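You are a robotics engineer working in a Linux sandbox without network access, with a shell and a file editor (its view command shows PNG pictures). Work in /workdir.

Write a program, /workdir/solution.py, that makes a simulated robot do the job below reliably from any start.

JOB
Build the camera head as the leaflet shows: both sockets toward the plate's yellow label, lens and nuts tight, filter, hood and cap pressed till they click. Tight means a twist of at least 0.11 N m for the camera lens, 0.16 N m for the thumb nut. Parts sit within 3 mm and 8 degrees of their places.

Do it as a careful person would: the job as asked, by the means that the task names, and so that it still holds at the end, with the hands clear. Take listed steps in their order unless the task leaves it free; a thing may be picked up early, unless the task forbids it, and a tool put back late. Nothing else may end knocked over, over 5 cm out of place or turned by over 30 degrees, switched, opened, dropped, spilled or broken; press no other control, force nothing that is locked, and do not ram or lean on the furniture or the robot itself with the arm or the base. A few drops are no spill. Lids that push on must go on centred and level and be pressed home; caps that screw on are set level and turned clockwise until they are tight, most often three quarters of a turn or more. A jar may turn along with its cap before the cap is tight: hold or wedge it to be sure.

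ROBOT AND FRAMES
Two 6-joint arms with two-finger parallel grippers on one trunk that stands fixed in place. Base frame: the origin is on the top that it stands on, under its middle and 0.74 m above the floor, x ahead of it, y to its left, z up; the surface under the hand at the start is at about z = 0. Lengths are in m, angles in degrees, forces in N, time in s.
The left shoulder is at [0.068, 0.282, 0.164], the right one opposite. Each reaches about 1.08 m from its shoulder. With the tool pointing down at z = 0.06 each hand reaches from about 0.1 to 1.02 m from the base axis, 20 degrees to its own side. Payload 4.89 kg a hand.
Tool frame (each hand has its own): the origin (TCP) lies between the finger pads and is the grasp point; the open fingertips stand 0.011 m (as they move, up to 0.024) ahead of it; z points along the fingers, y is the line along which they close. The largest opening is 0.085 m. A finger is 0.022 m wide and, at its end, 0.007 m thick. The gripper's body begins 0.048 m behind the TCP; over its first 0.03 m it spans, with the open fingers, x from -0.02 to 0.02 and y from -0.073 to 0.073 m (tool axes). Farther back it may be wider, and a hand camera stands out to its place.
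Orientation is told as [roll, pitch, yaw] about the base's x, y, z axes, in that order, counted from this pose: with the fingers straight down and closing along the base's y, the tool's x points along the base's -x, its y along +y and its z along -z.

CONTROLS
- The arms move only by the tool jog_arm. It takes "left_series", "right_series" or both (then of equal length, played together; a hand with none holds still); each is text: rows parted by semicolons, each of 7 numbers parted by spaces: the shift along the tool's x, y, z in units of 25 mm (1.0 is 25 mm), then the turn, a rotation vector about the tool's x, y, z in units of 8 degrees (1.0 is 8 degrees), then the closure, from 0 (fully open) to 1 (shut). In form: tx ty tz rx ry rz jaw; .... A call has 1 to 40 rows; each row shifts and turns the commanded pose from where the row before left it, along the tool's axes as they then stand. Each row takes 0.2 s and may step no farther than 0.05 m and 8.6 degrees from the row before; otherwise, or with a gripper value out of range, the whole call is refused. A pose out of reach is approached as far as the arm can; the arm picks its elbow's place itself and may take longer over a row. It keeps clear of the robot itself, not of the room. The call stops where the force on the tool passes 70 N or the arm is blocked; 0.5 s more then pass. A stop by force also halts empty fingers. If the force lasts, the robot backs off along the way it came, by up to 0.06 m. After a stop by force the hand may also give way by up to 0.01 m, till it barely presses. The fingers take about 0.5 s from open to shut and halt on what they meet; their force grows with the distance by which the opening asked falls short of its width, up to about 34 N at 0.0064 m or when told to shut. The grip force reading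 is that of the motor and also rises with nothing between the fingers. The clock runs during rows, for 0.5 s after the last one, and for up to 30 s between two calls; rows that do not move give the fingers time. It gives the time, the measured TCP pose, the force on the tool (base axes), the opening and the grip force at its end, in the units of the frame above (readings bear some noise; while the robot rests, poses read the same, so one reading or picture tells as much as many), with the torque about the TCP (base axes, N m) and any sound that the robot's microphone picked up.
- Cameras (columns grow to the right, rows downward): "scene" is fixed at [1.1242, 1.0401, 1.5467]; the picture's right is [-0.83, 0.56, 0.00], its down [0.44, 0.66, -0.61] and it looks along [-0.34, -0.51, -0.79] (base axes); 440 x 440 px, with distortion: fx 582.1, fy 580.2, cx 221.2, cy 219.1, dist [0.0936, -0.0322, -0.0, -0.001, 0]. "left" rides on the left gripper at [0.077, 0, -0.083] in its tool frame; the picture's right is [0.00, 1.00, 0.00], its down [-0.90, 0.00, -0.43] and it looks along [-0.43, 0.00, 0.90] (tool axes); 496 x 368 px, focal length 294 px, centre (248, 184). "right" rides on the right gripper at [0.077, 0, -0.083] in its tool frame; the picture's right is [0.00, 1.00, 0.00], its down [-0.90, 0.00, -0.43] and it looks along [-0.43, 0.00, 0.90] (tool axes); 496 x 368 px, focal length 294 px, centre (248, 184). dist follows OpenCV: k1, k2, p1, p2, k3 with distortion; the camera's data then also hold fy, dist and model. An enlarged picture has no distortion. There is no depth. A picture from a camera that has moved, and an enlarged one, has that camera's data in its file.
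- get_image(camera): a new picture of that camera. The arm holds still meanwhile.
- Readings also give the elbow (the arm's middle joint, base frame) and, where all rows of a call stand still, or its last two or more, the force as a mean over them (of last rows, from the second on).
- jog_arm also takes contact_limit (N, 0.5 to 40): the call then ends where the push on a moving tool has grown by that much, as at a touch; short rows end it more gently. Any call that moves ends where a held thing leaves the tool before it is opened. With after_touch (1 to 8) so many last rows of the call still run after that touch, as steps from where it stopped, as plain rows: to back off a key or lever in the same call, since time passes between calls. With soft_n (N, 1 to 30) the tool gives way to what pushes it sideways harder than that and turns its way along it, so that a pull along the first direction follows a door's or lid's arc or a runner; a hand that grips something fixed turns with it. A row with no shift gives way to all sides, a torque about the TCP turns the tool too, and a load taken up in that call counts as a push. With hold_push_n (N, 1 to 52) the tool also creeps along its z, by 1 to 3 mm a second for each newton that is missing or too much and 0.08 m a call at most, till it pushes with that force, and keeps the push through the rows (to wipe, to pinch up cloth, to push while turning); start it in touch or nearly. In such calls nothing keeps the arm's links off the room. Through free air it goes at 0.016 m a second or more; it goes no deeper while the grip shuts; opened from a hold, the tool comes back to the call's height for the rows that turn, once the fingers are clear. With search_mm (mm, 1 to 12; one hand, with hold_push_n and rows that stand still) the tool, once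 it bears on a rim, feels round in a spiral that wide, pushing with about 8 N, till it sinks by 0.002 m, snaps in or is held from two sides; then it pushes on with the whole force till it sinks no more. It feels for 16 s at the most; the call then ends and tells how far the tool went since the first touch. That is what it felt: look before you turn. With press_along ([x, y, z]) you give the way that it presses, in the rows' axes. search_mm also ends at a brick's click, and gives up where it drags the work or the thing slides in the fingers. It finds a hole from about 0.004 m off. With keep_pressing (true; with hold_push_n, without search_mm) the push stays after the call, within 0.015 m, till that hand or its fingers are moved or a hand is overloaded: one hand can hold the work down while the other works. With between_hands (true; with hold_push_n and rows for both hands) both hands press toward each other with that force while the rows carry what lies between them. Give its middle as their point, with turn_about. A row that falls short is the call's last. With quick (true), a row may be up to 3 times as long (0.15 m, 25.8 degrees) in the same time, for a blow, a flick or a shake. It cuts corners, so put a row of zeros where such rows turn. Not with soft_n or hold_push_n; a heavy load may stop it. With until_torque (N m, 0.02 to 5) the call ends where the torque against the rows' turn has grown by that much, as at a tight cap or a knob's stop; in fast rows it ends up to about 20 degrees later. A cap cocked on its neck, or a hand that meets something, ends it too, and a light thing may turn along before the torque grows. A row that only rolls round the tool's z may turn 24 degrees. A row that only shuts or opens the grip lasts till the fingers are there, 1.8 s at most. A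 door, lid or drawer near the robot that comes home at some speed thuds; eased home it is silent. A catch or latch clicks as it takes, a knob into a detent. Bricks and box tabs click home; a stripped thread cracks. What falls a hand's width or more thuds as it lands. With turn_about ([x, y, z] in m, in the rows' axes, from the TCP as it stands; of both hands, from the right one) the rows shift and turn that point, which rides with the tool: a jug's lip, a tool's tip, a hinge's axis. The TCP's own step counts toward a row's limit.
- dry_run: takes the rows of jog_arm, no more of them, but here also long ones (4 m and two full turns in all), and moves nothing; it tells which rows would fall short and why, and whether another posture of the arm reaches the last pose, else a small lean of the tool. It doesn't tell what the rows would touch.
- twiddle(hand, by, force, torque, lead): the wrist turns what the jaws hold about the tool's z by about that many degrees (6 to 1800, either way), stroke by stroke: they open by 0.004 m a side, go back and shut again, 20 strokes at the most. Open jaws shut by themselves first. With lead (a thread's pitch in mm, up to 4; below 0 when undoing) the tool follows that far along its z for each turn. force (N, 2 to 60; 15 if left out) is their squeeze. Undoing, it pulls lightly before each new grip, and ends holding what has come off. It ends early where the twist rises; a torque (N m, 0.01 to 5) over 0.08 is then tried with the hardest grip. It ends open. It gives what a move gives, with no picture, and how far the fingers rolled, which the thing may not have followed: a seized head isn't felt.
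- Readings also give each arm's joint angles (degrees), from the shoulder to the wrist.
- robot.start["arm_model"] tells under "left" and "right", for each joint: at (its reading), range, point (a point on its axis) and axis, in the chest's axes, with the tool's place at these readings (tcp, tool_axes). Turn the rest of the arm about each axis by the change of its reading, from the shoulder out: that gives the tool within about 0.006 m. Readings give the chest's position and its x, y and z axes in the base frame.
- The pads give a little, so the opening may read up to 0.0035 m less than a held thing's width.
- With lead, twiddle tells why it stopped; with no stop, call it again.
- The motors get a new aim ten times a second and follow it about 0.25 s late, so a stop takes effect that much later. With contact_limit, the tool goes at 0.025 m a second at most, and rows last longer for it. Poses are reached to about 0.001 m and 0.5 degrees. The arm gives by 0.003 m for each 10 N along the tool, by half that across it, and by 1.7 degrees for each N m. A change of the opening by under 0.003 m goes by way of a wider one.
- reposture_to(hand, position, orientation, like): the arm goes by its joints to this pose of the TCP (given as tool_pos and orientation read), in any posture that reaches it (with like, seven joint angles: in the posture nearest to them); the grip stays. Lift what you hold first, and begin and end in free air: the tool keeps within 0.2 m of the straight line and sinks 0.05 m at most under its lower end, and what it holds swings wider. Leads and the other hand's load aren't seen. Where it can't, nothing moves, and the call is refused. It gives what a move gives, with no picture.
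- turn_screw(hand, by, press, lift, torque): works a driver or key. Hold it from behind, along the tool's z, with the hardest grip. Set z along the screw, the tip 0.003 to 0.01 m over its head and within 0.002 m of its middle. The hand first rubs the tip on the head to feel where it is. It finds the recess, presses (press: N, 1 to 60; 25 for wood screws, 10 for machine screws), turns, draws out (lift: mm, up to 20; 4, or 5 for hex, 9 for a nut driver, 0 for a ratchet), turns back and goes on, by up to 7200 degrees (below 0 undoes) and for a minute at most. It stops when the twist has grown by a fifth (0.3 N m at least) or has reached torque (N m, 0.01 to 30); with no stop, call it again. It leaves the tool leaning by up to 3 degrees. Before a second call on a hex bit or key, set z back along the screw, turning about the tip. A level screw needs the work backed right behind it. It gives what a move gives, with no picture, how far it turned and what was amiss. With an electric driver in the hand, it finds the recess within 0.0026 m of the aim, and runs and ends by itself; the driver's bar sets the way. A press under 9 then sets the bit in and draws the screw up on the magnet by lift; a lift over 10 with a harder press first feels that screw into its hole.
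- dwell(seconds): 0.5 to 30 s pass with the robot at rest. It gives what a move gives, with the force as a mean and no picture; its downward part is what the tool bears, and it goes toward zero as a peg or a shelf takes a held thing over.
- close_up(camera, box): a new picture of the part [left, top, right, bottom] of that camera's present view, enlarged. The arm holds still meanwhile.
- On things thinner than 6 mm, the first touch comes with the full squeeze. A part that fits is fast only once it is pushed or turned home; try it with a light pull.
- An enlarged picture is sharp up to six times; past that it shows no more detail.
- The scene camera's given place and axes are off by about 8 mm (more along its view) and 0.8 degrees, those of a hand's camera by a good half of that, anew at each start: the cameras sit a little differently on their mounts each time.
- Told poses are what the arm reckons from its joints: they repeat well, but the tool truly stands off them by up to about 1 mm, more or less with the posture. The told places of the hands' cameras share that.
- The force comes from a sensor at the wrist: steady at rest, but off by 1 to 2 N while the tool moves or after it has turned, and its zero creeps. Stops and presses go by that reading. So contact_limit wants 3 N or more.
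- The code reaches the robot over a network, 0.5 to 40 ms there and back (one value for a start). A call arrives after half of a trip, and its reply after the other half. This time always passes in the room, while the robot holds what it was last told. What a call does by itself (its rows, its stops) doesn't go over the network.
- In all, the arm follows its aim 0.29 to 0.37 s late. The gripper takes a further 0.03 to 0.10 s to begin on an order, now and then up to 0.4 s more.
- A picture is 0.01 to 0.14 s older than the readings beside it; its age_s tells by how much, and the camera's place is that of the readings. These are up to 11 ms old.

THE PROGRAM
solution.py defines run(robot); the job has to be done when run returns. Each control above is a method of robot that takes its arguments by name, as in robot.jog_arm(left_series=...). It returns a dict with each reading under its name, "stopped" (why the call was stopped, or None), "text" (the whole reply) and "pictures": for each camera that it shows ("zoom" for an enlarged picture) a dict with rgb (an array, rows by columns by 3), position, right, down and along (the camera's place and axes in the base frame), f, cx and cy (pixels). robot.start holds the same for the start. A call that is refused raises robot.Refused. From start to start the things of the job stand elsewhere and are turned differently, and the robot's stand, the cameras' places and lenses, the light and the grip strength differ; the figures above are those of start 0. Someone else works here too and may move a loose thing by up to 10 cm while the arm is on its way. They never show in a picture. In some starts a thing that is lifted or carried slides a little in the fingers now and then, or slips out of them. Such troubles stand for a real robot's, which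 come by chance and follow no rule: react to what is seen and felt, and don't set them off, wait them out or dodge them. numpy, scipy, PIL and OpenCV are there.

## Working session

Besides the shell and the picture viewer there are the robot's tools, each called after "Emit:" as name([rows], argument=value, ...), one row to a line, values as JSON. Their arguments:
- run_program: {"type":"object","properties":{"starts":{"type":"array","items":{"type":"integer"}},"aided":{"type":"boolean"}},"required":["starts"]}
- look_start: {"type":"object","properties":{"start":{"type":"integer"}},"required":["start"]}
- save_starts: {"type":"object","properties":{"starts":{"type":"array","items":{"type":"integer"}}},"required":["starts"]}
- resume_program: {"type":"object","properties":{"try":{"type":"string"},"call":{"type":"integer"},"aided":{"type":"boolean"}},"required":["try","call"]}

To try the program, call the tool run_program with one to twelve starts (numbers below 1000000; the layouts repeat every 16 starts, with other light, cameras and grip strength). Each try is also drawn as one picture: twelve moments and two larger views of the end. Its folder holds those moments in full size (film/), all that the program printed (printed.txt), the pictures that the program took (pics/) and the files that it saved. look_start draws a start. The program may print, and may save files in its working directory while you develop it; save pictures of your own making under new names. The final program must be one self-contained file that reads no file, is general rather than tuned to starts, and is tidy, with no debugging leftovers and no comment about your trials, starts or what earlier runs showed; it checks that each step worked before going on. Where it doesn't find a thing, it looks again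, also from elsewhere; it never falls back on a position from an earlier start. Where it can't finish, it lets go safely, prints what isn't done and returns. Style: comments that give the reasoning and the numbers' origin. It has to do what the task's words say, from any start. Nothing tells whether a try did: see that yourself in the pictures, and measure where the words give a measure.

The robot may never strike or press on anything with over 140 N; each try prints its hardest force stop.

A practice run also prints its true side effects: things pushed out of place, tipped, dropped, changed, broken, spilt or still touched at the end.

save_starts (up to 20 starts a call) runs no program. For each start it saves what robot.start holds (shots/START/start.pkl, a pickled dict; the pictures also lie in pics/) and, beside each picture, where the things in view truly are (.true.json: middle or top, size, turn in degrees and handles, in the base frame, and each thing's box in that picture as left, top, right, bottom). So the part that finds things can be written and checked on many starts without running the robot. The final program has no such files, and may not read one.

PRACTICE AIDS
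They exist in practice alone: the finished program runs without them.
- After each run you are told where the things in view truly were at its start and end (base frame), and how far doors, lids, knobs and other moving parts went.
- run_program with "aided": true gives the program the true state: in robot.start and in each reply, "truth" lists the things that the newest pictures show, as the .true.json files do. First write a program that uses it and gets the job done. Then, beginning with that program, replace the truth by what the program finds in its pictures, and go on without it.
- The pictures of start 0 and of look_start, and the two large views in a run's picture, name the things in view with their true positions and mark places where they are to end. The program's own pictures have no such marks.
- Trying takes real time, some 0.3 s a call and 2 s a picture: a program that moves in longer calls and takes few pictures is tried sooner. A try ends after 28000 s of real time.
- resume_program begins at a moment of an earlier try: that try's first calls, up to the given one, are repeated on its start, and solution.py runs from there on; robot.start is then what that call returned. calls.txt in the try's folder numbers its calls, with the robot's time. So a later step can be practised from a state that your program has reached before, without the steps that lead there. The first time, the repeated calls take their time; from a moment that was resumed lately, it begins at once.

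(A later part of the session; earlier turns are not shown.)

```bash
cd /workdir && cat src/b_parts.py src/b2_locate.py
```

```text
# ---------------------------------------------------------------- the parts
# Sizes are in mm, measured in the hand cameras' pictures and by touch. A part's frame has its
# origin in the middle of its foot and x toward its socket; the plate's x points at the label.

STUDS = [63 * MM * heading(a) for a in (60, 180, 300)]
CUPS = [63 * MM * heading(a) for a in (120, 240)]
LUGS = [stud[:2] / MM for stud in STUDS]
WALL = 42.05 * MM         # where flat 22 mm pads centre on the wall (radii 33 and 53) of the two rings

LABEL = rectangle(53.1, 71.15, -27, 27, 14.1, YELLOW)
RIM = circle(79.9, 13, OFF_MAT, n=72)
NEST = np.vstack([rectangle(*box, 22, BRIGHT) for box in (
    (-27.5, -23.8, -22.5, 22.5), (-22.5, 22.5, 23.8, 27.5), (-22.5, 22.5, -27.5, -23.8),
    (23.8, 27.5, 8.9, 22.5), (23.8, 27.5, -22.5, -8.9))])


def lugs(radius, z, colour):
    return [circle(radius, z, colour, at=at, n=20) for at in LUGS]


@dataclass(eq=False)
class Part:
    name: str
    height: float
    radius: float         # of its footprint
    zones: list           # see search()
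    edges: list
    solids: list          # the first is the one that the fingers take when the part lies askew
    wall: tuple = None    # radius, from, to and colour of a cylinder whose contour is fitted too
    marks: list = None    # see search_yaw(); only where its turn matters
    period: float = 360   # of its symmetry, in degrees
    stand: float = 0      # the height that it waits on
    width: float = 0      # between the fingers
    tips: float = 0       # the fingertips' height over its foot when it is held
    entry: float = 0      # its foot's height where it first can meet its seat
    seat: float = 0       # its foot's height in the finished head
    torque: float = 0     # N m, if it is screwed on
    rim: float = None     # the opening at which the fingertips bear on its top, if it clicks on
    reversible: bool = False      # both ends are alike

    def outline(self, eye):
        return np.vstack(self.edges + ([flanks(*self.wall, eye)] if self.wall else []))

    @property
    def middle(self):
        return self.height / 2 * MM * UP

    @property
    def size(self):
        return np.hypot(2 * self.radius, self.height)

    @property
    def by_wall(self):
        """Too wide for the fingers, and so held by its wall."""
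        return 2 * self.radius > 85


PLATE = Part(
    "plate", 14, 80, [(14, 68, 78, "-mat"), (14, 30, 50, "pale"), (14, 70, 78, "pale"), (0, 84, 92, "mat")],
    [LABEL, RIM],
    [Barrel(14, 131, 3, 0, "grey", at) for at in LUGS] + [Barrel(14, 32, 12, 8, "soot", cup[:2] / MM) for cup in CUPS]
    + [Block(14, 22, half, "white", at) for s in (-25.6, 25.6) for half, at in (((2, 23), (s, 0)), ((23, 2), (0, s)))]
    + [Block(14, 14, (9, 27), "yellow", (62, 0)), Barrel(0, 14, 80, 79, "grey")],
    marks=[(62, y, 14, 6, "yellow") for y in (-21, -10, 0, 10, 21)])
CAMERA = Part(
    "camera", 48, 31, [(42, 19, 22, "blue"), (48, 14, 17, "-mat"), (48, 0, 12, "-blue"), (42, 32, 36, "-blue")],
    [rectangle(-21.4, 21.4, -21.4, 21.4, 41.8, BLUE), circle(17.45, 47.6, -BLUE), circle(13.7, 48, ANY)],
    [Block(0, 41.8, (21.6, 21.6), "navy"), Barrel(42, 48, 17.5, 13.7, "metal"), Barrel(42, 43, 13.7, 0, "-blue"),
     Block(7, 17, (7, 5), "metal", (29, 0))],
    # The socket's side shows no mat, and shows metal unless the blue housing hides it.
    marks=([(x, y, 42, 2.5, "blue") for x in (-18, 18) for y in (-18, 18)]
           + [(30, 0, 16, 3, "-mat"), (30, 0, 16, 3, "metal"), (30, 0, 16, 3, "metal")]),
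    width=44, tips=22, entry=22, seat=14)
LENS = Part(
    "lens", 45, 18,
    [(45, 13.5, 17, "black"), (45, 0, 12, "-mat"), (45, 0, 12, "-red"), (45, 0, 12, "-black"), (42, 20, 24, "-black")],
    [circle(15.45, 44.2, DARK, FAR), circle(12.5, 45.2, BLUE), circle(17.6, 27.3, DARK, NEAR),
     circle(16.85, 22.5, BRIGHT, NEAR)],
    [Barrel(4, 40, 17.3, 0, "soot"), Barrel(22.5, 27.3, 17.4, 0, "pale"), Barrel(40, 44.5, 15.5, 12.5, "soot"),
     Barrel(40, 45, 12.5, 0, "blue"), Barrel(0, 4, 12.5, 0, "pale")],
    width=36, tips=28, entry=62, seat=58, torque=0.11)
FILTER = Part(
    "filter", 16, 19.5, [(11, 17, 19, "red"), (16, 14, 16, "dark"), (16, 0, 12, "-mat"), (11, 21.5, 25, "-red")],
    [circle(19.4, 0, RED, NEAR), circle(16.6, 15, DARK, FAR), circle(16.85, 11.1, -RED, NEAR),
     circle(13.7, 15.6, RED, NEAR)],
    [Barrel(0, 11, 19.4, 16.5, "red"), Barrel(11, 16, 16.6, 13.7, "soot"), Barrel(9, 11, 16.5, 0, "-mat")],
    width=39, tips=2.5, entry=103, seat=98, rim=24)
LASER = Part(
    "laser", 46, 7.5, [(46, 0, 2.5, "red"), (46, 4.5, 7, "dark"), (46, 4.5, 9, "-red")],
    [circle(3.1, 46.1, RED, n=32), circle(7, 0.2, YELLOW, NEAR, n=32), circle(6.9, 45.6, DARK, FAR, n=32),
     circle(7.15, 34, -YELLOW, NEAR, n=32)],
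    [Barrel(0, 34, 7, 0, "brass"), Barrel(34, 46, 7.2, 0, "soot")], wall=(7, 2, 32, YELLOW),
    width=15, tips=30, entry=32, seat=14)
TUBE = Part(
    "spacer", 83, 8, [(83, 0, 7.5, "black"), (83, 9.5, 13, "-black"), (0, 10, 16, "-black")],
    [circle(7.9, 82.7, ANY, FAR, n=32), circle(7.55, 82.8, BRIGHT, NEAR, n=32), circle(4.42, 83, DARK, n=32),
     circle(8, 0.1, ANY, NEAR, n=32)],
    [Barrel(0, 83, 8, 4.4, "soot")], wall=(8, 2, 60, ANY),
    stand=8, width=16, tips=62, entry=131, seat=14, reversible=True)
RING = Part(
    "ring light", 18, 73, [(18, 37, 49, "white"), (18, 50.5, 53, "dark"), (18, 0, 25, "-white"), (18, 33, 35, "dark")],
    [circle(49.9, 18.3, BRIGHT, n=60), circle(35.7, 18.3, DARK), *lugs(4.6, 18.2, DARK), *lugs(9.5, 18, ANY),
     line((56, -11.75, 17.4), (73.3, -11.75, 17.4), ANY, 6), line((73.3, -11.75, 17.4), (73.3, 11.75, 17.4), ANY, 8),
     line((73.3, 11.75, 17.4), (56, 11.75, 17.4), ANY, 6)],
    [Barrel(0, 17, 53, 33, "soot"), Barrel(17, 18.3, 49.9, 35.7, "-dark"), Block(0, 17.4, (10.5, 11.75), "soot", (62.8, 0))]
    + [Barrel(0, 18, 9.5, 4.6, "soot", at) for at in LUGS],
    marks=[(*at, 18, 7, "black") for at in LUGS] + [(65, y, 17, 5, "black") for y in (-6, 6)],
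    width=21, tips=11, entry=131, seat=97)
DIFFUSER = Part(
    "diffuser", 9, 73,
    [(9, 34, 52, "white"), (9, 0, 29, "mat"), (9, 55, 60, "-white"), (9, 49, 52, "white"), (9, 34, 36, "white"),
     (9, 55, 60, "-black")],
    [circle(52.9, 8.5, BRIGHT, n=60), circle(32.75, 8.3, DARK), *lugs(3.55, 8.4, DARK), *lugs(9.45, 9, BRIGHT)],
    [Barrel(0, 8.5, 53, 33, "pale")] + [Barrel(0, 9, 9.5, 3.55, "pale", at) for at in LUGS],
    marks=[(*at, 9, 8, "white") for at in LUGS], period=120,
    width=21, tips=1.5, entry=131, seat=115)
NUT = Part(
    "nut", 14, 12.5, [(14, 4, 10, "-mat"), (14, 8, 11, "-mat"), (14, 15, 20, "mat")],
    [circle(11.55, 14, ANY), circle(3.75, 14, ANY, n=24)],
    [Barrel(4, 14, 12, 3.6, "odd"), Barrel(0, 4, 7.5, 3.6, "odd")],
    width=25, tips=2.5, entry=131, seat=124, torque=0.16)
HOOD = Part(
    "hood", 32, 21.5,
    [(32, 18, 21, "black"), (32, 0, 15, "dark"), (32, 0, 15, "-blue"), (32, 23, 27, "-black"), (32, 18, 21, "grey")],
    [circle(21.5, 31, DARK, FAR), circle(21.5, 0.2, ANY, NEAR), circle(17.5, 32, DARK), circle(21.5, 31, BRIGHT, NEAR)],
    [Barrel(0, 32, 21.5, 17.5, "soot")],
    width=43, tips=18, entry=114, seat=109.5, rim=32, reversible=True)
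CAP = Part(
    "cap", 12, 25.5, [(12, 0, 23, "red"), (12, 0, 23, "-dark"), (12, 20, 24, "red"), (12, 27, 31, "-red")],
    [circle(25.45, 11, RED, FAR, n=60), circle(25.45, 0.1, RED, NEAR, n=60), circle(25.4, 11, BRIGHT, NEAR, n=60)],
    [Barrel(0, 11.3, 25.4, 22, "red"), Barrel(9, 11.4, 25.3, 0, "red")],
    width=51, tips=2, entry=142, seat=133.5, rim=24)

# The leaflet's steps: each part with its place on the plate.
MIDDLE = np.zeros(3)
STEPS = ([(CAMERA, MIDDLE), (LENS, MIDDLE), (FILTER, MIDDLE)] + [(LASER, cup) for cup in CUPS]
         + [(TUBE, stud) for stud in STUDS] + [(RING, MIDDLE), (DIFFUSER, MIDDLE)]
         + [(NUT, stud) for stud in STUDS] + [(HOOD, MIDDLE), (CAP, MIDDLE)])


def settle(view, part, guess, half=3.0, swing=0):
    """Fits an upright part within `half` mm and `swing` degrees of a guess: (pose, share of its outline)."""
    for turns in (span(-swing, swing, 1), [0]) if swing else ([0],):
        poses = [guess.shifted([x * MM, y * MM, 0]) for x, y in grid(*[span(-half, half, 0.75)] * 2)]
        guess = poses[scan(view, part.outline, poses, 0.5).argmax()]
        poses = [guess @ upright(MIDDLE, yaw) for yaw in turns]
        guess = poses[scan(view, part.outline, poses, 0.7).argmax()]
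    spread = (2, 2, 0.1, 0.05, 0.05, 5 if part.marks else 0.01)
    return fit_pose([view], part.outline, guess, spread, (3, 1.5, 0.7, 0.5) if part.marks else (1, 0.5, 0.4))


def sight(view, part, near, half, yaw=None):
    """The best fit of a part that stands near a point: (pose, quality from 0 to 1)."""
    best = None, 0.0
    for score, place in search(view, part.zones, near, half, max(0.5, part.radius / 40) * MM)[:2]:
        turned = yaw if yaw is not None else search_yaw(view, part.marks, place, part.period) if part.marks else 0
        pose, share = settle(view, part, upright(place, turned))
        best = max(best, (pose, np.sqrt(score * share)), key=lambda found: found[1])
    return best


def shows_socket(view, camera):
    """Whether the camera's polished socket shows over the plain plate, by its streaks of light and dark."""
    light = view.sample("light", camera(grid([31], span(-7, 7, 0.5), [12]) * MM))
    return np.ptp(light) > 0.7 * light.mean()


# ---------------------------------------------------------------- parts in any pose

@cache
def cloud(part, step):
    """Points (m) on the part's surface, the number of each one's colour class, and those classes."""
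    colours = sorted({solid.colour for solid in part.solids})
    shells = [(points := solid.points(step))[solid.depth(points) < 0.01] for solid in part.solids]
    return (np.vstack(shells) * MM,
            np.repeat([colours.index(solid.colour) for solid in part.solids], [len(s) for s in shells]), colours)


def contours(part, eye):
    """The edges of the part's solids that an eye (m, in the part's frame) can see."""
    edges = np.vstack([solid.edges(eye) for solid in part.solids])
    toward = eye - edges[:, :3]
    toward /= np.linalg.norm(toward, axis=1, keepdims=True)
    rays = edges[:, None, :3] / MM + toward[:, None] * np.r_[0, np.geomspace(0.7, 60, 20)][:, None]
    edges[:, 6:9] = toward
    return edges[np.max([solid.depth(rays) for solid in part.solids], axis=(0, 2)) < 0.05]


def hide(view, points, radius):
    """Marks the pixels within `radius` (mm) of points on known things."""
    mask, uv = view.hidden.astype(np.uint8), view.pixels(points)
    radii = radius * MM * view.f / np.linalg.norm(points - view.camera.p, axis=1)
    for (u, v), r in zip(uv, radii):
        if max(abs(u), abs(v)) < 2000:
            cv2.circle(mask, (round(u), round(v)), round(r), 1, -1)
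    view.hidden = mask > 0


def evidence(view, colour, scale):
    """From -1 to 1 for each pixel: whether it has this colour class. `scale` is in pixels a mm."""
    if colour == "odd":     # polished metal has no colour of its own, but it differs from its surroundings
        image = cv2.GaussianBlur(np.clip(view.image, 0, 255), (0, 0), 0.7)
        usual = cv2.medianBlur(image.astype(np.uint8), min(int(25 * scale), 120) * 2 + 1).astype(np.float32)
        change = (image - usual) / usual.mean(2, keepdims=True)
        # Beside something large and pale, plain mat would differ from its surroundings too.
        from_mat = (image - MAT_COLOUR) / MAT_COLOUR.mean()
        change = np.where((np.abs(from_mat).sum(2) < np.abs(change).sum(2))[..., None], from_mat, change)
        busy = np.abs(image - cv2.GaussianBlur(image, (0, 0), max(1, scale))).mean(2) / usual.mean(2)
        value = np.max([ramp(np.abs(change.mean(2)), 0.2, 0.45), ramp(np.ptp(change, axis=2), 0.15, 0.3),
                        ramp(cv2.GaussianBlur(busy, (0, 0), scale), 0.02, 0.05)], axis=0)
    else:
        value = view.classes(colour)
    return np.where(view.hidden, 0, 2 * value - 1).astype(np.float32)


class Matcher:
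    """Compares a part, painted in its colour classes, with a view, at many places of its middle at once."""

    def __init__(self, view, part, centre, cell):
        self.view, self.part = view, part
        self.points, self.labels, colours = cloud(part, cell / 1.5)
        self.points = self.points - part.middle
        scale = view.f * MM / np.linalg.norm(centre - view.camera.p)
        self.shrink, self.half = 1 / (scale * cell), int(0.6 * part.size / cell) + 2
        self.maps = [cv2.resize(evidence(view, colour, scale), None, fx=self.shrink, fy=self.shrink,
                                interpolation=cv2.INTER_AREA) for colour in colours]

    def cells(self, places):
        u, v = ((self.view.pixels(places) + 0.5) * self.shrink).astype(int).T
        return np.ravel_multi_index((v, u), self.maps[0].shape, mode="clip")

    def match(self, R, centre, cells):
        """The summed evidence under the part at some cells, and the number of cells that it covers."""
        points = self.points @ R.T + centre
        order = np.argsort(points @ (self.view.camera.p - centre))      # the nearest point is painted last
        uv = (self.view.pixels(points[order]) - self.view.pixels(centre)) * self.shrink
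        u, v = np.clip(np.round(uv).astype(int) + self.half, 0, 2 * self.half).T
        sprite = np.full((2 * self.half + 1,) * 2, -1)
        sprite[v, u] = self.labels[order]
        total = sum(cv2.filter2D(values, -1, (sprite == k).astype(np.float32), borderType=cv2.BORDER_CONSTANT)
                    for k, values in enumerate(self.maps))
        return total.ravel()[cells], (sprite >= 0).sum()


def attitudes(part):
    """Turns that cover all the ways in which the part can lie, some 12 degrees apart (20 for the camera)."""
    n = 100 if part is CAMERA else 300
    tilts, headings = np.degrees(np.arccos(np.linspace(1, -1, n))), np.arange(n) * 137.5     # a sunflower's spiral
    rolls = np.arange(0, part.period, 24) if part.marks else [0]
    return [turn(heading(a) * np.radians(tilt)) @ spin(roll) for tilt, a in zip(tilts, headings) for roll in rolls
            if tilt < 45 or not part.by_wall]


def resting(part, R):
    """The nearest attitude in which the part lies flat: on an end, on its round side or on a face."""
    up = R[2]             # in the part's frame
    flat = np.sign(up) * (np.abs(up) == np.abs(up).max()) if part is CAMERA else (
        np.sign(up) * UP if abs(up[2]) > 0.7 else up * [1, 1, 0])
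    return Rotation.align_vectors([UP], [R @ flat])[0].as_matrix() @ R


def locate(views, part, centre):
    """The pose of a part whose middle lies within some 35 mm of a point: (pose, quality from 0 to 1).

    Its painted solids are tried in all attitudes against the views' colours; the best few, and
    the turns of them that look much alike, are then fitted to the edges.
    """
    cell = max(1.3, part.size / 32)
    matchers = [Matcher(view, part, centre, cell) for view in views]
    places = centre + grid(*[span(-18, 18, 1)] * 2, span(-18, 24, 1)) * max(2, 0.7 * cell) * MM
    places = places[places[:, 2] > 3 * MM]
    cells = [matcher.cells(places) for matcher in matchers]

    def place(R):
        score = sum(matcher.match(R, centre, at)[0] for matcher, at in zip(matchers, cells))
        lowest = (matchers[0].points @ R[2]).min()
        best = np.where(places[:, 2] + lowest > -cell * MM, score, -np.inf).argmax()
        return score[best], Pose(places[best], R)

    def best_few(found, n, apart):
        kept = []
        for _, pose in sorted(found, key=lambda f: -f[0]):
            axes = slice(0 if part.marks else 2, 3)
            if len(kept) < n and all(np.abs(pose.R - other.R)[:, axes].max() > apart for other in kept):
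                kept.append(pose)
        return kept

    def refine(middle, resting):
        def unpack(x, view=None):
            return middle.nudged(x) @ Pose(-part.middle), view and view.camera

        spread = [0.004, 0.004, 0.0005, 0.003, 0.003, 0.15] if resting else [0.004] * 3 + [0.15] * 3
        x, _ = fit_edges(views, lambda eye: contours(part, eye), unpack, spread, (1.5 * cell + 1, 2, 1.2, 0.7))
        pose, middle = unpack(x)[0], middle.nudged(x)
        colour, area = np.sum([np.hstack(m.match(middle.R, middle.p, m.cells(middle.p[None]))) for m in matchers], axis=0)
        hits = np.concatenate([edge_hits(view, pose, contours(part, pose.inv()(view.camera.p))) for view in views])
        # Evidence is summed, not averaged, so a pose that explains more of the picture wins. A free fit can
        # bend to chance edges, so it must beat one that rests flat on the mat by a margin.
        score = colour * cell ** 2 / (0.1 * part.size) + 2 * (2 * hits.sum() - 0.8 * len(hits))
        return (score + 0.15 * abs(score) * resting, pose,
                np.sqrt(max(0, 0.5 + 0.5 * colour / area) * hits.sum() / max(len(hits), 40)))

    nudges = [turn(0.1 * step) for step in grid(*[(-1, 0, 1)] * 3)]
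    guesses = best_few([place(R) for R in attitudes(part)], 12, 0.35)
    guesses = best_few([place(nudge @ pose.R) for pose in guesses for nudge in nudges], 9, 0.3)
    twins = ([spin(a) for a in (90, 180, 270)] if part is CAMERA else [spin(120), spin(240)] if part.by_wall
             else [turn([0, np.pi, 0])])
    guesses += [pose @ Pose(R=twin) for pose in guesses[:3] for twin in twins]
    results = [refine(guess, False) for guess in guesses]
    for _, pose, _ in sorted(results, key=lambda result: -result[0])[:5]:
        R = resting(part, pose.R)
        middle = pose(part.middle) * [1, 1, 0] - UP * (matchers[0].points @ R[2]).min()
        if np.linalg.norm(middle - pose(part.middle)) < 6 * MM:
            results.append(refine(Pose(middle, R), True))
    results = sorted(results, key=lambda result: -result[0])
    log("locate", part.name, [(s, p.tilt, q) for s, p, q in results])
    _, pose, quality = results[0]
    if part.reversible and pose.tilt > 90:
        pose = pose @ Pose(2 * part.middle, turn([0, np.pi, 0]))
    return pose.shifted(UP * max(0, -pose(cloud(part, 3)[0])[:, 2].min())), quality


def suspects(view, part, seen, circles):
    """Places where something unknown shows: some on the open mat, and some within the circles (x, y, radius; mm).

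    The nearest to `seen` and those of the part's colour come first.
    """
    _, regions, sizes, _ = cv2.connectedComponentsWithStats((view.classes("mat") > 0.5).astype(np.uint8))
    if len(sizes) < 2:
        return [], []
    mat = cv2.convexHull(cv2.findNonZero((regions == 1 + sizes[1:, cv2.CC_STAT_AREA].argmax()).astype(np.uint8)))
    mask = cv2.erode(cv2.fillConvexPoly(np.zeros(regions.shape, np.float32), mat, 1), np.ones((5, 5)))
    shown = sum(weight * mask * np.maximum(0, evidence(view, colour, view.f * MM / view.camera.p[2]))
                for colour, weight in ((part.solids[0].colour, 0.75), ("odd", 0.25)))
    xs, ys = span(0.25, 0.8, 2 * MM), view.camera.p[1] + span(-0.45, 0.45, 2 * MM)
    plane = grid(xs, ys, [0.015]).reshape(len(xs), len(ys), 3)
    shown = cv2.remap(shown, view.pixels(plane).astype(np.float32), None, cv2.INTER_LINEAR)
    within = np.any([np.hypot(*(plane[..., :2] / MM - (x, y)).T).T < radius + 8 for x, y, radius in circles], axis=0)
    found = [], []
    for places, where in zip(found, (~within, within)):
        density = cv2.GaussianBlur(shown * where, (0, 0), part.size / 8)
        score = density * (density > 0.08) / (1 + (np.linalg.norm((plane - seen)[..., :2], axis=2) / 0.2) ** 2)
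        while score.max() > 0 and len(places) < 3:
            places.append(plane[np.unravel_index(score.argmax(), score.shape)])
            score[np.linalg.norm(plane - places[-1], axis=2) < (0.6 * part.size + 20) * MM] = 0
    return found
```

```bash
cd /workdir && cat src/c_hand.py src/d_cal.py src/e_grip.py src/e2_leaflet.py
```

```text
# ---------------------------------------------------------------- the hands

FINGERS_DOWN = np.diag([-1.0, 1.0, -1.0])
_LEAN = np.radians(25.5)                  # the hand camera's told place and axes in the tool frame
HAND_CAMERA = Pose([0.077, 0, -0.083], [[0, -np.cos(_LEAN), -np.sin(_LEAN)], [1, 0, 0],
                                        [0, -np.sin(_LEAN), np.cos(_LEAN)]])
# From the arm model: the last two axes cross behind the TCP. That point and the upper arm lie to the
# inner side of the arm's plane.
WRIST, ASIDE, WRIST_LINK, UPPER_ARM, FOREARM = np.array([0, 0, -0.242]), 0.135, 0.1, 0.425, 0.392
HOUSING = 0.07                            # how far the wrist joints' housings reach from their middles
WRIST_END = 172.0                         # degrees either way; the joint itself ends at 175
SHUT = 1.0


def tool(p, yaw=0.0):
    """A tool pose with the fingers straight down."""
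    return Pose(p, spin(yaw) @ FINGERS_DOWN)


def tool_lean(pose):
    """The shortest turn (a rotation vector) from fingers straight down to the pose's direction."""
    axis = np.cross(pose.R[:, 2], UP)
    return axis / (np.linalg.norm(axis) + 1e-12) * np.radians(180 - pose.tilt)


def tool_yaw(pose):
    return Pose(R=turn(-tool_lean(pose)) @ pose.R @ FINGERS_DOWN).yaw


def closure(opening):
    """The jaw value for an opening in mm."""
    return float(np.clip(1 - opening / 85, 0, 1))


def tip_ahead(opening):
    """How far (mm) the fingertips stand ahead of the TCP: each finger swings on a 57 mm link."""
    return np.sqrt(57.15 ** 2 - (opening / 2 - 5.4) ** 2) - 32.6


class Setback(Exception):
    """A step went wrong in a way that another try may mend."""


class Hand:
    def __init__(self, robot, side, readings):
        self.robot, self.side, self.readings = robot, side, readings
        self.sign = 1 if side == "left" else -1
        self.shoulder = np.add(readings["chest position"], readings["arm_model"][side]["point"][0])
        self.jaw = closure(self.opening)
        self.mount = Pose()
        self.offsets = []
        self.gains = np.ones(3)
        self.catches = 0            # heard to take, less those heard to let go
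        self.overview = None        # a wide view of its half of the mat
        self.focal, self.size = 294.0, np.array([496, 368])
        self.aim = self.reading     # the commanded pose: rows start from it, not from the noisy reading

    def read(self, name):
        return np.array(self.readings[f"{self.side}_{name}"], float)

    def call(self, control, **arguments):
        try:
            reply = getattr(self.robot, control)(**arguments)
        except self.robot.Refused as refusal:
            raise Setback(f"{control} was refused: {refusal}") from refusal
        self.readings.update(reply)
        heard = "".join(line for line in reply["text"].splitlines() if line.startswith("heard"))
        self.catches += heard.count("snap") - heard.count("pop")
        return reply

    @property
    def reading(self):
        R = Rotation.from_euler("xyz", self.read("orientation"), degrees=True).as_matrix()
        return Pose(self.read("tool_pos"), R @ FINGERS_DOWN)

    @property
    def offset(self):
        """The pictures place the tool up to 1 mm off the readings; all planning is done in their frame."""
        return np.median(self.offsets[-9:], 0) if self.offsets else np.zeros(3)

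    @property
    def pose(self):
        return self.reading.shifted(self.offset)

    @property
    def opening(self):
        return float(self.read("opening")) / MM

    def azimuth(self, pose):
        """The heading of the arm's plane at a tool pose."""
        dx, dy, _ = pose(WRIST) - self.shoulder
        return np.degrees(np.arctan2(dy, dx) + self.sign * np.arcsin(min(1, ASIDE / np.hypot(dx, dy))))

    def link(self, pose):
        """The direction of the link between the first two wrist joints; it shrinks toward a singular pose."""
        return np.cross(pose.R[:, 2], heading(self.azimuth(pose) + 90))

    def wrist(self, pose):
        """The last joint's angle at a pose, counter-clockwise from above."""
        x, y, _ = self.link(pose) @ pose.R
        return np.degrees(np.arctan2(-y, -x))

    def housings(self, pose):
        """The middles of the wrist joints' housings, from the tool to the forearm's end."""
        link = self.link(pose)
        bend = pose(WRIST) - WRIST_LINK * link / np.linalg.norm(link)
        return np.array([pose(WRIST), bend, bend + self.sign * ASIDE * heading(self.azimuth(pose) + 90)])

    def upper_arm(self, pose):
        """The upper arm's root and its direction."""
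        azimuth, across = self.azimuth(pose), self.housings(pose)[2] - self.shoulder
        length = np.linalg.norm(across)
        rise = (np.arctan2(across[2], across @ heading(azimuth))
                + np.arccos(min(1, (UPPER_ARM ** 2 + length ** 2 - FOREARM ** 2) / (2 * UPPER_ARM * length))))
        return (self.shoulder - self.sign * ASIDE * heading(azimuth + 90),
                np.cos(rise) * heading(azimuth) + np.sin(rise) * UP)

    def reaches(self, pose, wrist=WRIST_END - 5):
        """Whether the arm gets there clear of its limits, of singular poses and of the table."""
        housings = self.housings(pose)
        return (abs(self.wrist(pose)) < wrist and np.linalg.norm(self.link(pose)) > 0.45
                and 0.22 < np.linalg.norm(housings[2] - self.shoulder) < 0.79 and housings[:, 2].min() > HOUSING + 0.01)

    def rows(self, start, goal, step, jaw):
        """Rows along the straight line, turning the way that the wrist's range allows.

        Lean and yaw change each on its own, so that the wrist does not swing out on the way.
        """
        roll = tool_yaw(goal) - tool_yaw(start)
        needed = self.wrist(goal) + self.azimuth(goal) - self.wrist(start) - self.azimuth(start)
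        roll += 360 * round((needed - roll) / 360)
        lean, level = tool_lean(start), tool(start.p, tool_yaw(start))
        tip = tool_lean(goal) - lean
        # The two turns' axes may be 30 degrees from square, which adds to a row's turn.
        degrees = np.hypot(roll, np.degrees(np.linalg.norm(tip))) + 0.25 * min(abs(roll), np.degrees(np.linalg.norm(tip)))
        n = int(max(np.linalg.norm(goal.p - start.p) / step, degrees / 8)) + 1
        poses = [Pose(start.p + (goal.p - start.p) * t, turn(lean + tip * t) @ spin(roll * t) @ level.R)
                 for t in np.linspace(0, 1, n + 1)]
        steps = [a.inv() @ b for a, b in zip(poses, poses[1:])]
        return [[*(d.p / 0.025), *(Rotation.from_matrix(d.R).as_rotvec(degrees=True) / 8), jaw] for d in steps]

    def jog(self, rows, **options):
        """Plays rows; returns why they were stopped, or None."""
        for first in range(0, len(rows), 40):
            some = rows[first:first + 40]
            text = ";".join(" ".join(f"{v:.5f}" for v in row) for row in some)
            stopped = self.call("jog_arm", **{f"{self.side}_series": text}, **options)["stopped"]
            start, self.jaw = self.aim, some[-1][6]
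            for row in some:
                self.aim = self.aim @ Pose(np.multiply(row[:3], 0.025), turn(np.radians(row[3:6]) * 8))
            if stopped and "contact_limit" in options:      # the aim stays on its line, as far as the tool got
                way = self.aim.p - start.p
                self.aim = self.aim.shifted(way * ((self.reading.p - self.aim.p) @ way) / (way @ way))
            elif stopped:
                self.aim = self.reading
            if stopped:
                return stopped

    def mend_aim(self):
        """In free air the tool scatters by 0.2 mm round its aim, so each reading mends a part of the estimate."""
        miss = np.r_[self.reading.p - self.aim.p, Rotation.from_matrix(self.reading.R @ self.aim.R.T).as_rotvec()]
        self.aim = self.aim.nudged(miss * (0.3 if np.linalg.norm(miss[:3]) < 2 * MM else 1))

    def move(self, *goals, step=0.04, jaw=None, **options):
        """Goes through the goals in straight lines; the fingers go to `jaw` once the first goal is passed."""
        path, jaws = [self.aim.shifted(self.offset), *goals], [self.jaw] + [self.jaw if jaw is None else jaw] * len(goals)
        return self.jog([row for a, b, jaw in zip(path, goals, jaws) for row in self.rows(a, b, step, jaw)], **options)

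    def still(self, n=1, jaw=None, **options):
        return self.jog([[0] * 6 + [self.jaw if jaw is None else jaw]] * n, **options)

    def look(self, at=None, size=None):
        """A picture from this hand; with `at`, enlarged to show about `size` (mm) round that point."""
        if at is None:
            picture = self.call("get_image", camera=self.side)["pictures"][self.side]
            self.focal, self.size = picture["f"], np.array(picture["rgb"].shape[1::-1])
        else:
            d = (self.pose @ HAND_CAMERA @ self.mount).inv()(at)
            half = self.size / 2 / np.clip(self.size[1] * np.linalg.norm(d) / (self.focal * size * MM), 1.05, 6)
            middle = np.clip(self.size / 2 + self.focal * d[:2] / d[2], half, self.size - half)
            box = [int(round(v)) for v in (*(middle - half), *(middle + half))]
            picture = self.call("close_up", camera=self.side, box=box)["pictures"]["zoom"]
        gains = mat_balance(picture["rgb"])
        self.gains = self.gains if gains is None else gains
        view = View(picture, self.gains, self.mount)
        self.offsets.append((view.told @ HAND_CAMERA.inv()).p - self.read("tool_pos"))
        return view

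    def look_at(self, part, pose, margin=22):
        return self.look(pose(UP * 0.6 * part.height * MM), 2 * part.radius + part.height / 2 + margin)


# ---------------------------------------------------------------- the hand cameras' true places

def vantage(x, y, z):
    """The tool pose that puts the hand camera at a point, with the fingers tipped out of the way below it."""
    R = turn([0, np.radians(16), 0]) @ FINGERS_DOWN
    return Pose(np.array([x, y, z]) - R @ HAND_CAMERA.p, R)


def calibrate(hand, plate):
    """Fits the camera's mount and the plate together to four views of the empty plate.

    Turning the wrist between the views tells an error of the mount from one of the plate's place.
    Returns the plate's pose, or None if the views do not agree on it.
    """
    outline = np.vstack([LABEL, RIM, NEST])
    views, poses = [], []
    for yaw, x, y, z in ((0, 0, 70, 200), (-100, 10, 0, 180), (80, 10, 0, 180), (0, 10, -40, 180)):
        yaw, y = yaw * hand.sign, y * hand.sign
        hand.move(tool(plate.p * [1, 1, 0] + spin(yaw) @ [x, y, z] * MM, yaw))
        view = hand.look_at(PLATE, plate, 18)
        guess, _ = sight(view, PLATE, plate.p * [1, 1, 0], 0.03)
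        if guess is None:
            return None
        pose, _ = fit_pose([view], PLATE.outline, guess, (5, 5, 8, 1, 1, 3), (5, 3, 1.5))
        pose, _ = fit_pose([view], lambda eye: outline, pose, (5, 5, 8, 1, 1, 3), (1.5, 1, 0.7))
        views.append(view)
        poses.append(pose)
    start = upright(poses[0].p * [1, 1, 0], poses[0].yaw)
    corners = np.array([0.07 * heading(a) + 0.014 * UP for a in range(0, 360, 90)])
    # The mount is off by some 6 mm and 0.6 degrees; the plate lies flat on the table.
    spread = np.array([6 * MM] * 3 + [np.radians(0.6)] * 3 + [0.02, 0.02, 0.7 * MM, 0.002, 0.002, 0.05])

    def mismatch(x):
        mount = Pose().nudged(x[:6])
        errors = [((view.told @ mount @ view.camera.inv() @ pose)(corners) - start.nudged(x[6:])(corners)).ravel()
                  for view, pose in zip(views, poses)]
        return np.concatenate(errors + [0.5 * MM * x / spread]) / MM

    rough = least_squares(mismatch, np.zeros(12), x_scale=spread).x
    mount, start = Pose().nudged(rough[:6]), start.nudged(rough[6:])
    x, share = fit_edges(views, lambda eye: outline,
                         lambda x, view: (start.nudged(x[6:]), view.told @ mount.nudged(x[:6])), spread, (2, 1, 0.7))
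    log("calibrate", hand.side, mount.nudged(x[:6]), start.nudged(x[6:]), share)
    if share < 0.75:
        return None
    hand.mount, plate = mount.nudged(x[:6]), start.nudged(x[6:])
    return upright(plate.p * [1, 1, 0], plate.yaw)


# ---------------------------------------------------------------- gripping

GAP = 8.0                 # mm more than a part's width: several times the error of sight and arm


def grips(part):
    """The tool poses, in the part's frame, that can hold it."""
    height = (part.tips + tip_ahead(part.width)) * MM * UP
    if part.by_wall:      # between the lugs, but not on the socket
        return [tool(WALL * heading(a) + height, a + side)
                for a in ((120, 240) if part is RING else (0, 120, 240)) for side in (90, -90)]
    return [tool(height, yaw) for yaw in range(0, 360, 90 if part.marks else 10)]


@cache
def hull(opening):
    """Points that fill the gripper and the room between its fingers, in the tool frame."""
    tip, half = tip_ahead(opening), opening / 2
    # As the other hand's camera shows them: extent along x, half width, extent along z, and the points' spacing.
    boxes = ((-11, 11, half + 7, tip - 6, tip, 5),                        # pads
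             (-11, 11, half + 13.5, tip - 40, tip - 6, 7),                # fingers
             (-15, 15, half + 35, tip - 55, tip - 41, 8),                 # knuckles
             (-18, 18, 50 + 0.6 * half, tip - 70, tip - 55, 9),
             (-20, 20, 63 + 0.3 * half, tip - 102, tip - 70, 11),         # links
             (-38, 38, 38, -200, -100, 20),                               # body
             (-55, 99, 17, -125, -80, 15))                                # camera and plug
    return MM * np.vstack([grid(fill(x0, x1, step), fill(-y, y, step), fill(z0, z1, step))
                           for x0, x1, y, z0, z1, step in boxes])


def crowding(gap):
    """A cost that grows as gaps fall under 12 mm."""
    return (np.maximum(0, 12 - gap) ** 2).sum() / 12


def grips_askew(part, pose):
    """Grips across a part that lies at `pose`, from all sides: (tool's axes in its frame, swing, TCPs, overlaps).

    The swing is the angle (degrees) about the pads from the upright grip. The overlap is the length
    (mm) of the line of contact that lies 2.5 mm inside the pads.
    """
    main, tip = part.solids[0], tip_ahead(part.width)
    if part.by_wall:      # a leaning grip takes the wall with the pads' lower corners
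        for grip in grips(part):
            for aside, swing in grid((-20, 0, 20), (0, 20, -20, 35, -35, 50, -50)):
                R, wall = spin(aside) @ grip.R @ turn([0, np.radians(swing), 0]), spin(aside) @ grip(tip * MM * UP)
                yield R, swing, (wall - R @ [-11 * np.sign(swing), 0, tip] * MM)[None], np.array([8 if swing else 12])
        return
    level = np.degrees(np.arctan2(pose.R[2, 1], pose.R[2, 0]))      # at this yaw the fingers close level
    # A point on the part's axis, and where it lies between the pads.
    heights, depths, across = grid(np.linspace(main.z0, main.z1, 7), (1, 1.7, 2.5, 3.5, 5, 7, 9, 12, 16), (-7, 0, 7)).T
    contact = np.arange(main.z0 + 0.5, main.z1)[:, None] * UP
    for yaw, swing in grid(span(0, 270, 90) if part.marks else level + span(0, 345, 15), span(-180, 175, 5)):
        R = tool(MIDDLE, yaw).R @ turn([0, np.radians(swing), 0])
        _, sideways, down = (pose.R @ R)[2]
        if down < -0.4 and abs(sideways) < 0.55:
            places = np.outer(heights, UP) - np.outer(tip - depths, R[:, 2]) - np.outer(across, R[:, 0])
            x, _, z = np.moveaxis((contact - places[:, None]) @ R, 2, 0)
            yield R, swing, places * MM, ((np.abs(x) < 9) & (z < tip - 2.5) & (z > tip - 30)).sum(1)


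def regrips(part, pose):
    """Ways to take a part that lies askew and set it down nearer to upright: [(merit, grip, rest)], best first.

    `grip` is the tool's pose in the part's frame, `rest` the part's pose on the mat. The table lets the
    tool lean by some 110 degrees in all, so a part that is upside down goes onto its side first.
    """
    points, fingers, ways = cloud(part, 3)[0], hull(part.width + GAP), []
    for R, swing, places, overlaps in grips_askew(part, pose):
        taking = pose.R @ R
        over_table = (pose(places)[:, 2] + (fingers @ taking[2]).min()) / MM
        for quarters in (0,) if part.by_wall else (0, 1, -1, 2):
            lean = wrap(swing + 90 * quarters)
            if abs(lean) > 80:
                continue
            setting = FINGERS_DOWN @ turn([0, np.radians(lean), 0])
            rest = Pose(-UP * (points @ (setting @ R.T)[2]).min(), setting @ R.T)
            if part is CAMERA and rest(part.middle)[2] > 0.03:      # it would stand on its socket
                continue
            over_mat = (rest(places)[:, 2] + (fingers @ setting[2]).min()) / MM
            # Progress counts most, then a full grip and room under the fingers, then a small lean.
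            merit = (-100 * (quarters % 2 if part.reversible else abs(quarters)) + np.minimum(overlaps, 12)
                     + 2 * np.minimum(over_table, 3) + 2 * np.minimum(over_mat, 3)
                     - ((180 - Pose(R=taking).tilt) ** 2 + lean ** 2) / 900
                     - np.linalg.norm(places - part.middle, axis=1) / MM / 30)
            merit[(overlaps < 4) | (np.minimum(over_table, over_mat) < 1.2)] = -np.inf
            # Along the whole part: the best grip and the one that stays highest over what lies round it.
            for group in np.array_split(np.arange(len(places)), min(7, len(places))):
                group = group[merit[group] > -np.inf]
                if len(group):
                    chosen = {group[merit[group].argmax()], group[over_table[group].argmax()]}
                    ways += [(merit[i], Pose(places[i], R), rest) for i in chosen]
    return sorted(ways, key=lambda way: -way[0])


def in_the_way(part, grip):
    """Whether some of the part would meet the palm, or a finger before the pads close."""
    x, y, z = grip.inv()(cloud(part, 3)[0]).T / MM
    fingers = (np.abs(x) < 14) & (np.abs(y) > part.width / 2 + 1) & (z < tip_ahead(part.width) + 3)
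    return not part.by_wall and (fingers | (np.abs(x) < 25) & (z < -42)).any()


def shoves(part, pose):
    """Ways to push a part along the table with the shut fingertips: (direction, the tool's pose behind it)."""
    points, middle = pose(cloud(part, 3)[0]), pose(part.middle)
    height = max(3 * MM, min(middle[2] - 4 * MM, points[:, 2].min() + 0.016))       # low, lest it tip over
    for bearing, yaw, lean in grid(span(0, 345, 15), (0, 90, 180, 270), (0, 25)):
        ahead, left = heading(bearing), heading(bearing + 90)
        R = turn(-left * np.radians(lean)) @ tool(MIDDLE, bearing + yaw).R
        fingers = hull(0) @ R.T
        fingers = fingers[fingers[:, 2] < fingers[:, 2].min() + points[:, 2].max() - height + 3 * MM]
        lane = points[np.abs((points - middle) @ left) < (fingers @ left).max() + 2 * MM]
        back = ((lane - middle) @ ahead).min() - (fingers @ ahead).max() - 2 * MM
        yield ahead, Pose(middle * [1, 1, 0] + back * ahead + (height - fingers[:, 2].min()) * UP, R)


def slid(part, held, x):
    """A held part's pose in the tool frame after a shift x[:3] and a turn x[3:] about the pads."""
    if part.by_wall:      # a curved wall that slides along the pads turns the ring about its own axis
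        held, x = held @ upright(MIDDLE, np.degrees(x[0] / WALL)), np.r_[0, x[1:]]
    pads = Pose([0, 0, 0.018])
    return pads @ Pose().nudged(x) @ pads.inv() @ held


def measure_hold(hand, part, held):
    """Looks how a part lies in the fingers now: its pose in the tool frame, or None if it does not show.

    One view tells little along its own line, so a slide is believed only if it fits clearly better.
    """
    view = hand.look_at(part, hand.pose @ held, 24)
    frame = view.told @ HAND_CAMERA.inv()

    def fit(start, spread):
        spread = np.r_[np.multiply(spread[:3], MM), np.radians(spread[3:])]
        x, share = fit_edges([view], part.outline, lambda x, _: (frame @ slid(part, held, start + x), view.camera),
                             spread, (1.2, 0.7, 0.4))
        return share, start + x

    same = fit(np.zeros(6), (0.3, 0.3, 0.3, 0.2, 0.3, 0.2))
    # The pads leave it free to shift in their plane and to swing about their normal.
    swings = span(-12, 12, 1.5 if part.by_wall or part is TUBE else 4)
    starts = [np.array([x * MM, 0, z * MM, 0, np.radians(swing), 0])
              for x, swing, z in grid(span(-9, 9, 1.5), swings, span(-7.5, 12, 1.5))]
    scores = scan(view, part.outline, [frame @ slid(part, held, start) for start in starts], 0.7)
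    moved = max((fit(starts[i], (3, 0.4, 3, 0.5, 4, 0.3)) for i in np.argsort(-scores)[:5]), key=lambda f: f[0])
    share, x = moved if moved[0] > same[0] + 0.12 else same
    log("hold", part.name, "same", same[0], same[1] / [MM, MM, MM, .01745, .01745, .01745], "moved", moved[0], moved[1] / [MM, MM, MM, .01745, .01745, .01745])
    return slid(part, held, x) if share > 0.3 else None


# ---------------------------------------------------------------- the leaflet
# An A3 sheet that leans back by 30 degrees on a loose stand between the shoulders. Its frame has its
# origin in the middle of the sheet's foot and x toward the mat; sizes in mm.

HALF_SHEET, SHEET_BACK, SHEET_TOP = 210.0, 150.0, 257.0
SHEET_FACE = np.array([0.866, 0, 0.5])
SHEET = np.vstack([line((0, -HALF_SHEET, 1), (0, HALF_SHEET, 1), BRIGHT, 24, SHEET_FACE),
                   line((0, HALF_SHEET, 1), (-SHEET_BACK / 2, HALF_SHEET, SHEET_TOP / 2), BRIGHT, 12, SHEET_FACE),
                   line((-SHEET_BACK / 2, -HALF_SHEET, SHEET_TOP / 2), (0, -HALF_SHEET, 1), BRIGHT, 12, SHEET_FACE)])


def sight_leaflet(view):
    """The leaflet's pose, sought over all the room behind the parts, and the share of its outline that shows."""
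    turns = [spin(yaw) for yaw in span(-24, 24, 3)]
    poses = [Pose(place, R) for place in grid(span(0.2, 0.42, 0.01), span(-0.2, 0.35, 0.012), [0]) for R in turns]
    guess = poses[scan(view, lambda eye: SHEET, poses, 6).argmax()]
    return fit_pose([view], lambda eye: SHEET, guess, (10, 10, 0.1, 0.01, 0.01, 3), (12, 6, 4))


def leaflet_distance(leaflet, points):
    """How far (mm) points are in front of the sheet, beside it or over it."""
    points = leaflet.inv()(points) / MM
    return np.max([points @ SHEET_FACE, np.abs(points[:, 1]) - HALF_SHEET, points[:, 2] - SHEET_TOP], axis=0)


def nudge(leaflet, hand, pose):
    """How far (mm) the upper arm would shift the leaflet's middle with the tool at this pose; below 0 if clear.

    The arm's root swings forward as it turns outward, and the stand then pivots about its far end.
    """
    root, way = hand.upper_arm(pose)
    along = span(0, 300, 10)
    radius = np.where(along < 70, 60, 47)
    arm = root - hand.shoulder + np.outer(along * MM, way)
    passed = fill(0, max(1, hand.sign * hand.azimuth(pose)), 6)      # on its way out it sweeps all smaller headings
    x, y, z = np.moveaxis(leaflet.inv()(hand.shoulder + np.array([arm @ spin(hand.sign * a) for a in passed])), 2, 0) / MM
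    # Its near corner runs on a circle; the housing at the arm's root reaches 35 mm farther inward than a ball.
    outside = np.hypot(x, np.abs(y) + HALF_SHEET) - np.hypot(SHEET_BACK, 2 * HALF_SHEET) - np.where(along < 70, 35, 5)
    beside = np.hypot(np.maximum(0, outside), np.maximum(0, z - SHEET_TOP))
    push = np.where(beside < radius, x + SHEET_BACK + np.sqrt(np.maximum(0, radius ** 2 - beside ** 2)), -100)
    shift = (push * HALF_SHEET / (HALF_SHEET + np.minimum(np.abs(y), HALF_SHEET))).max()
    # A flat upper arm bears down on the top edge; the stand then jams instead of sliding.
    return shift * (5 if shift > 0 and way[2] < np.sin(np.radians(48)) and way[0] > 0 else 1)
```

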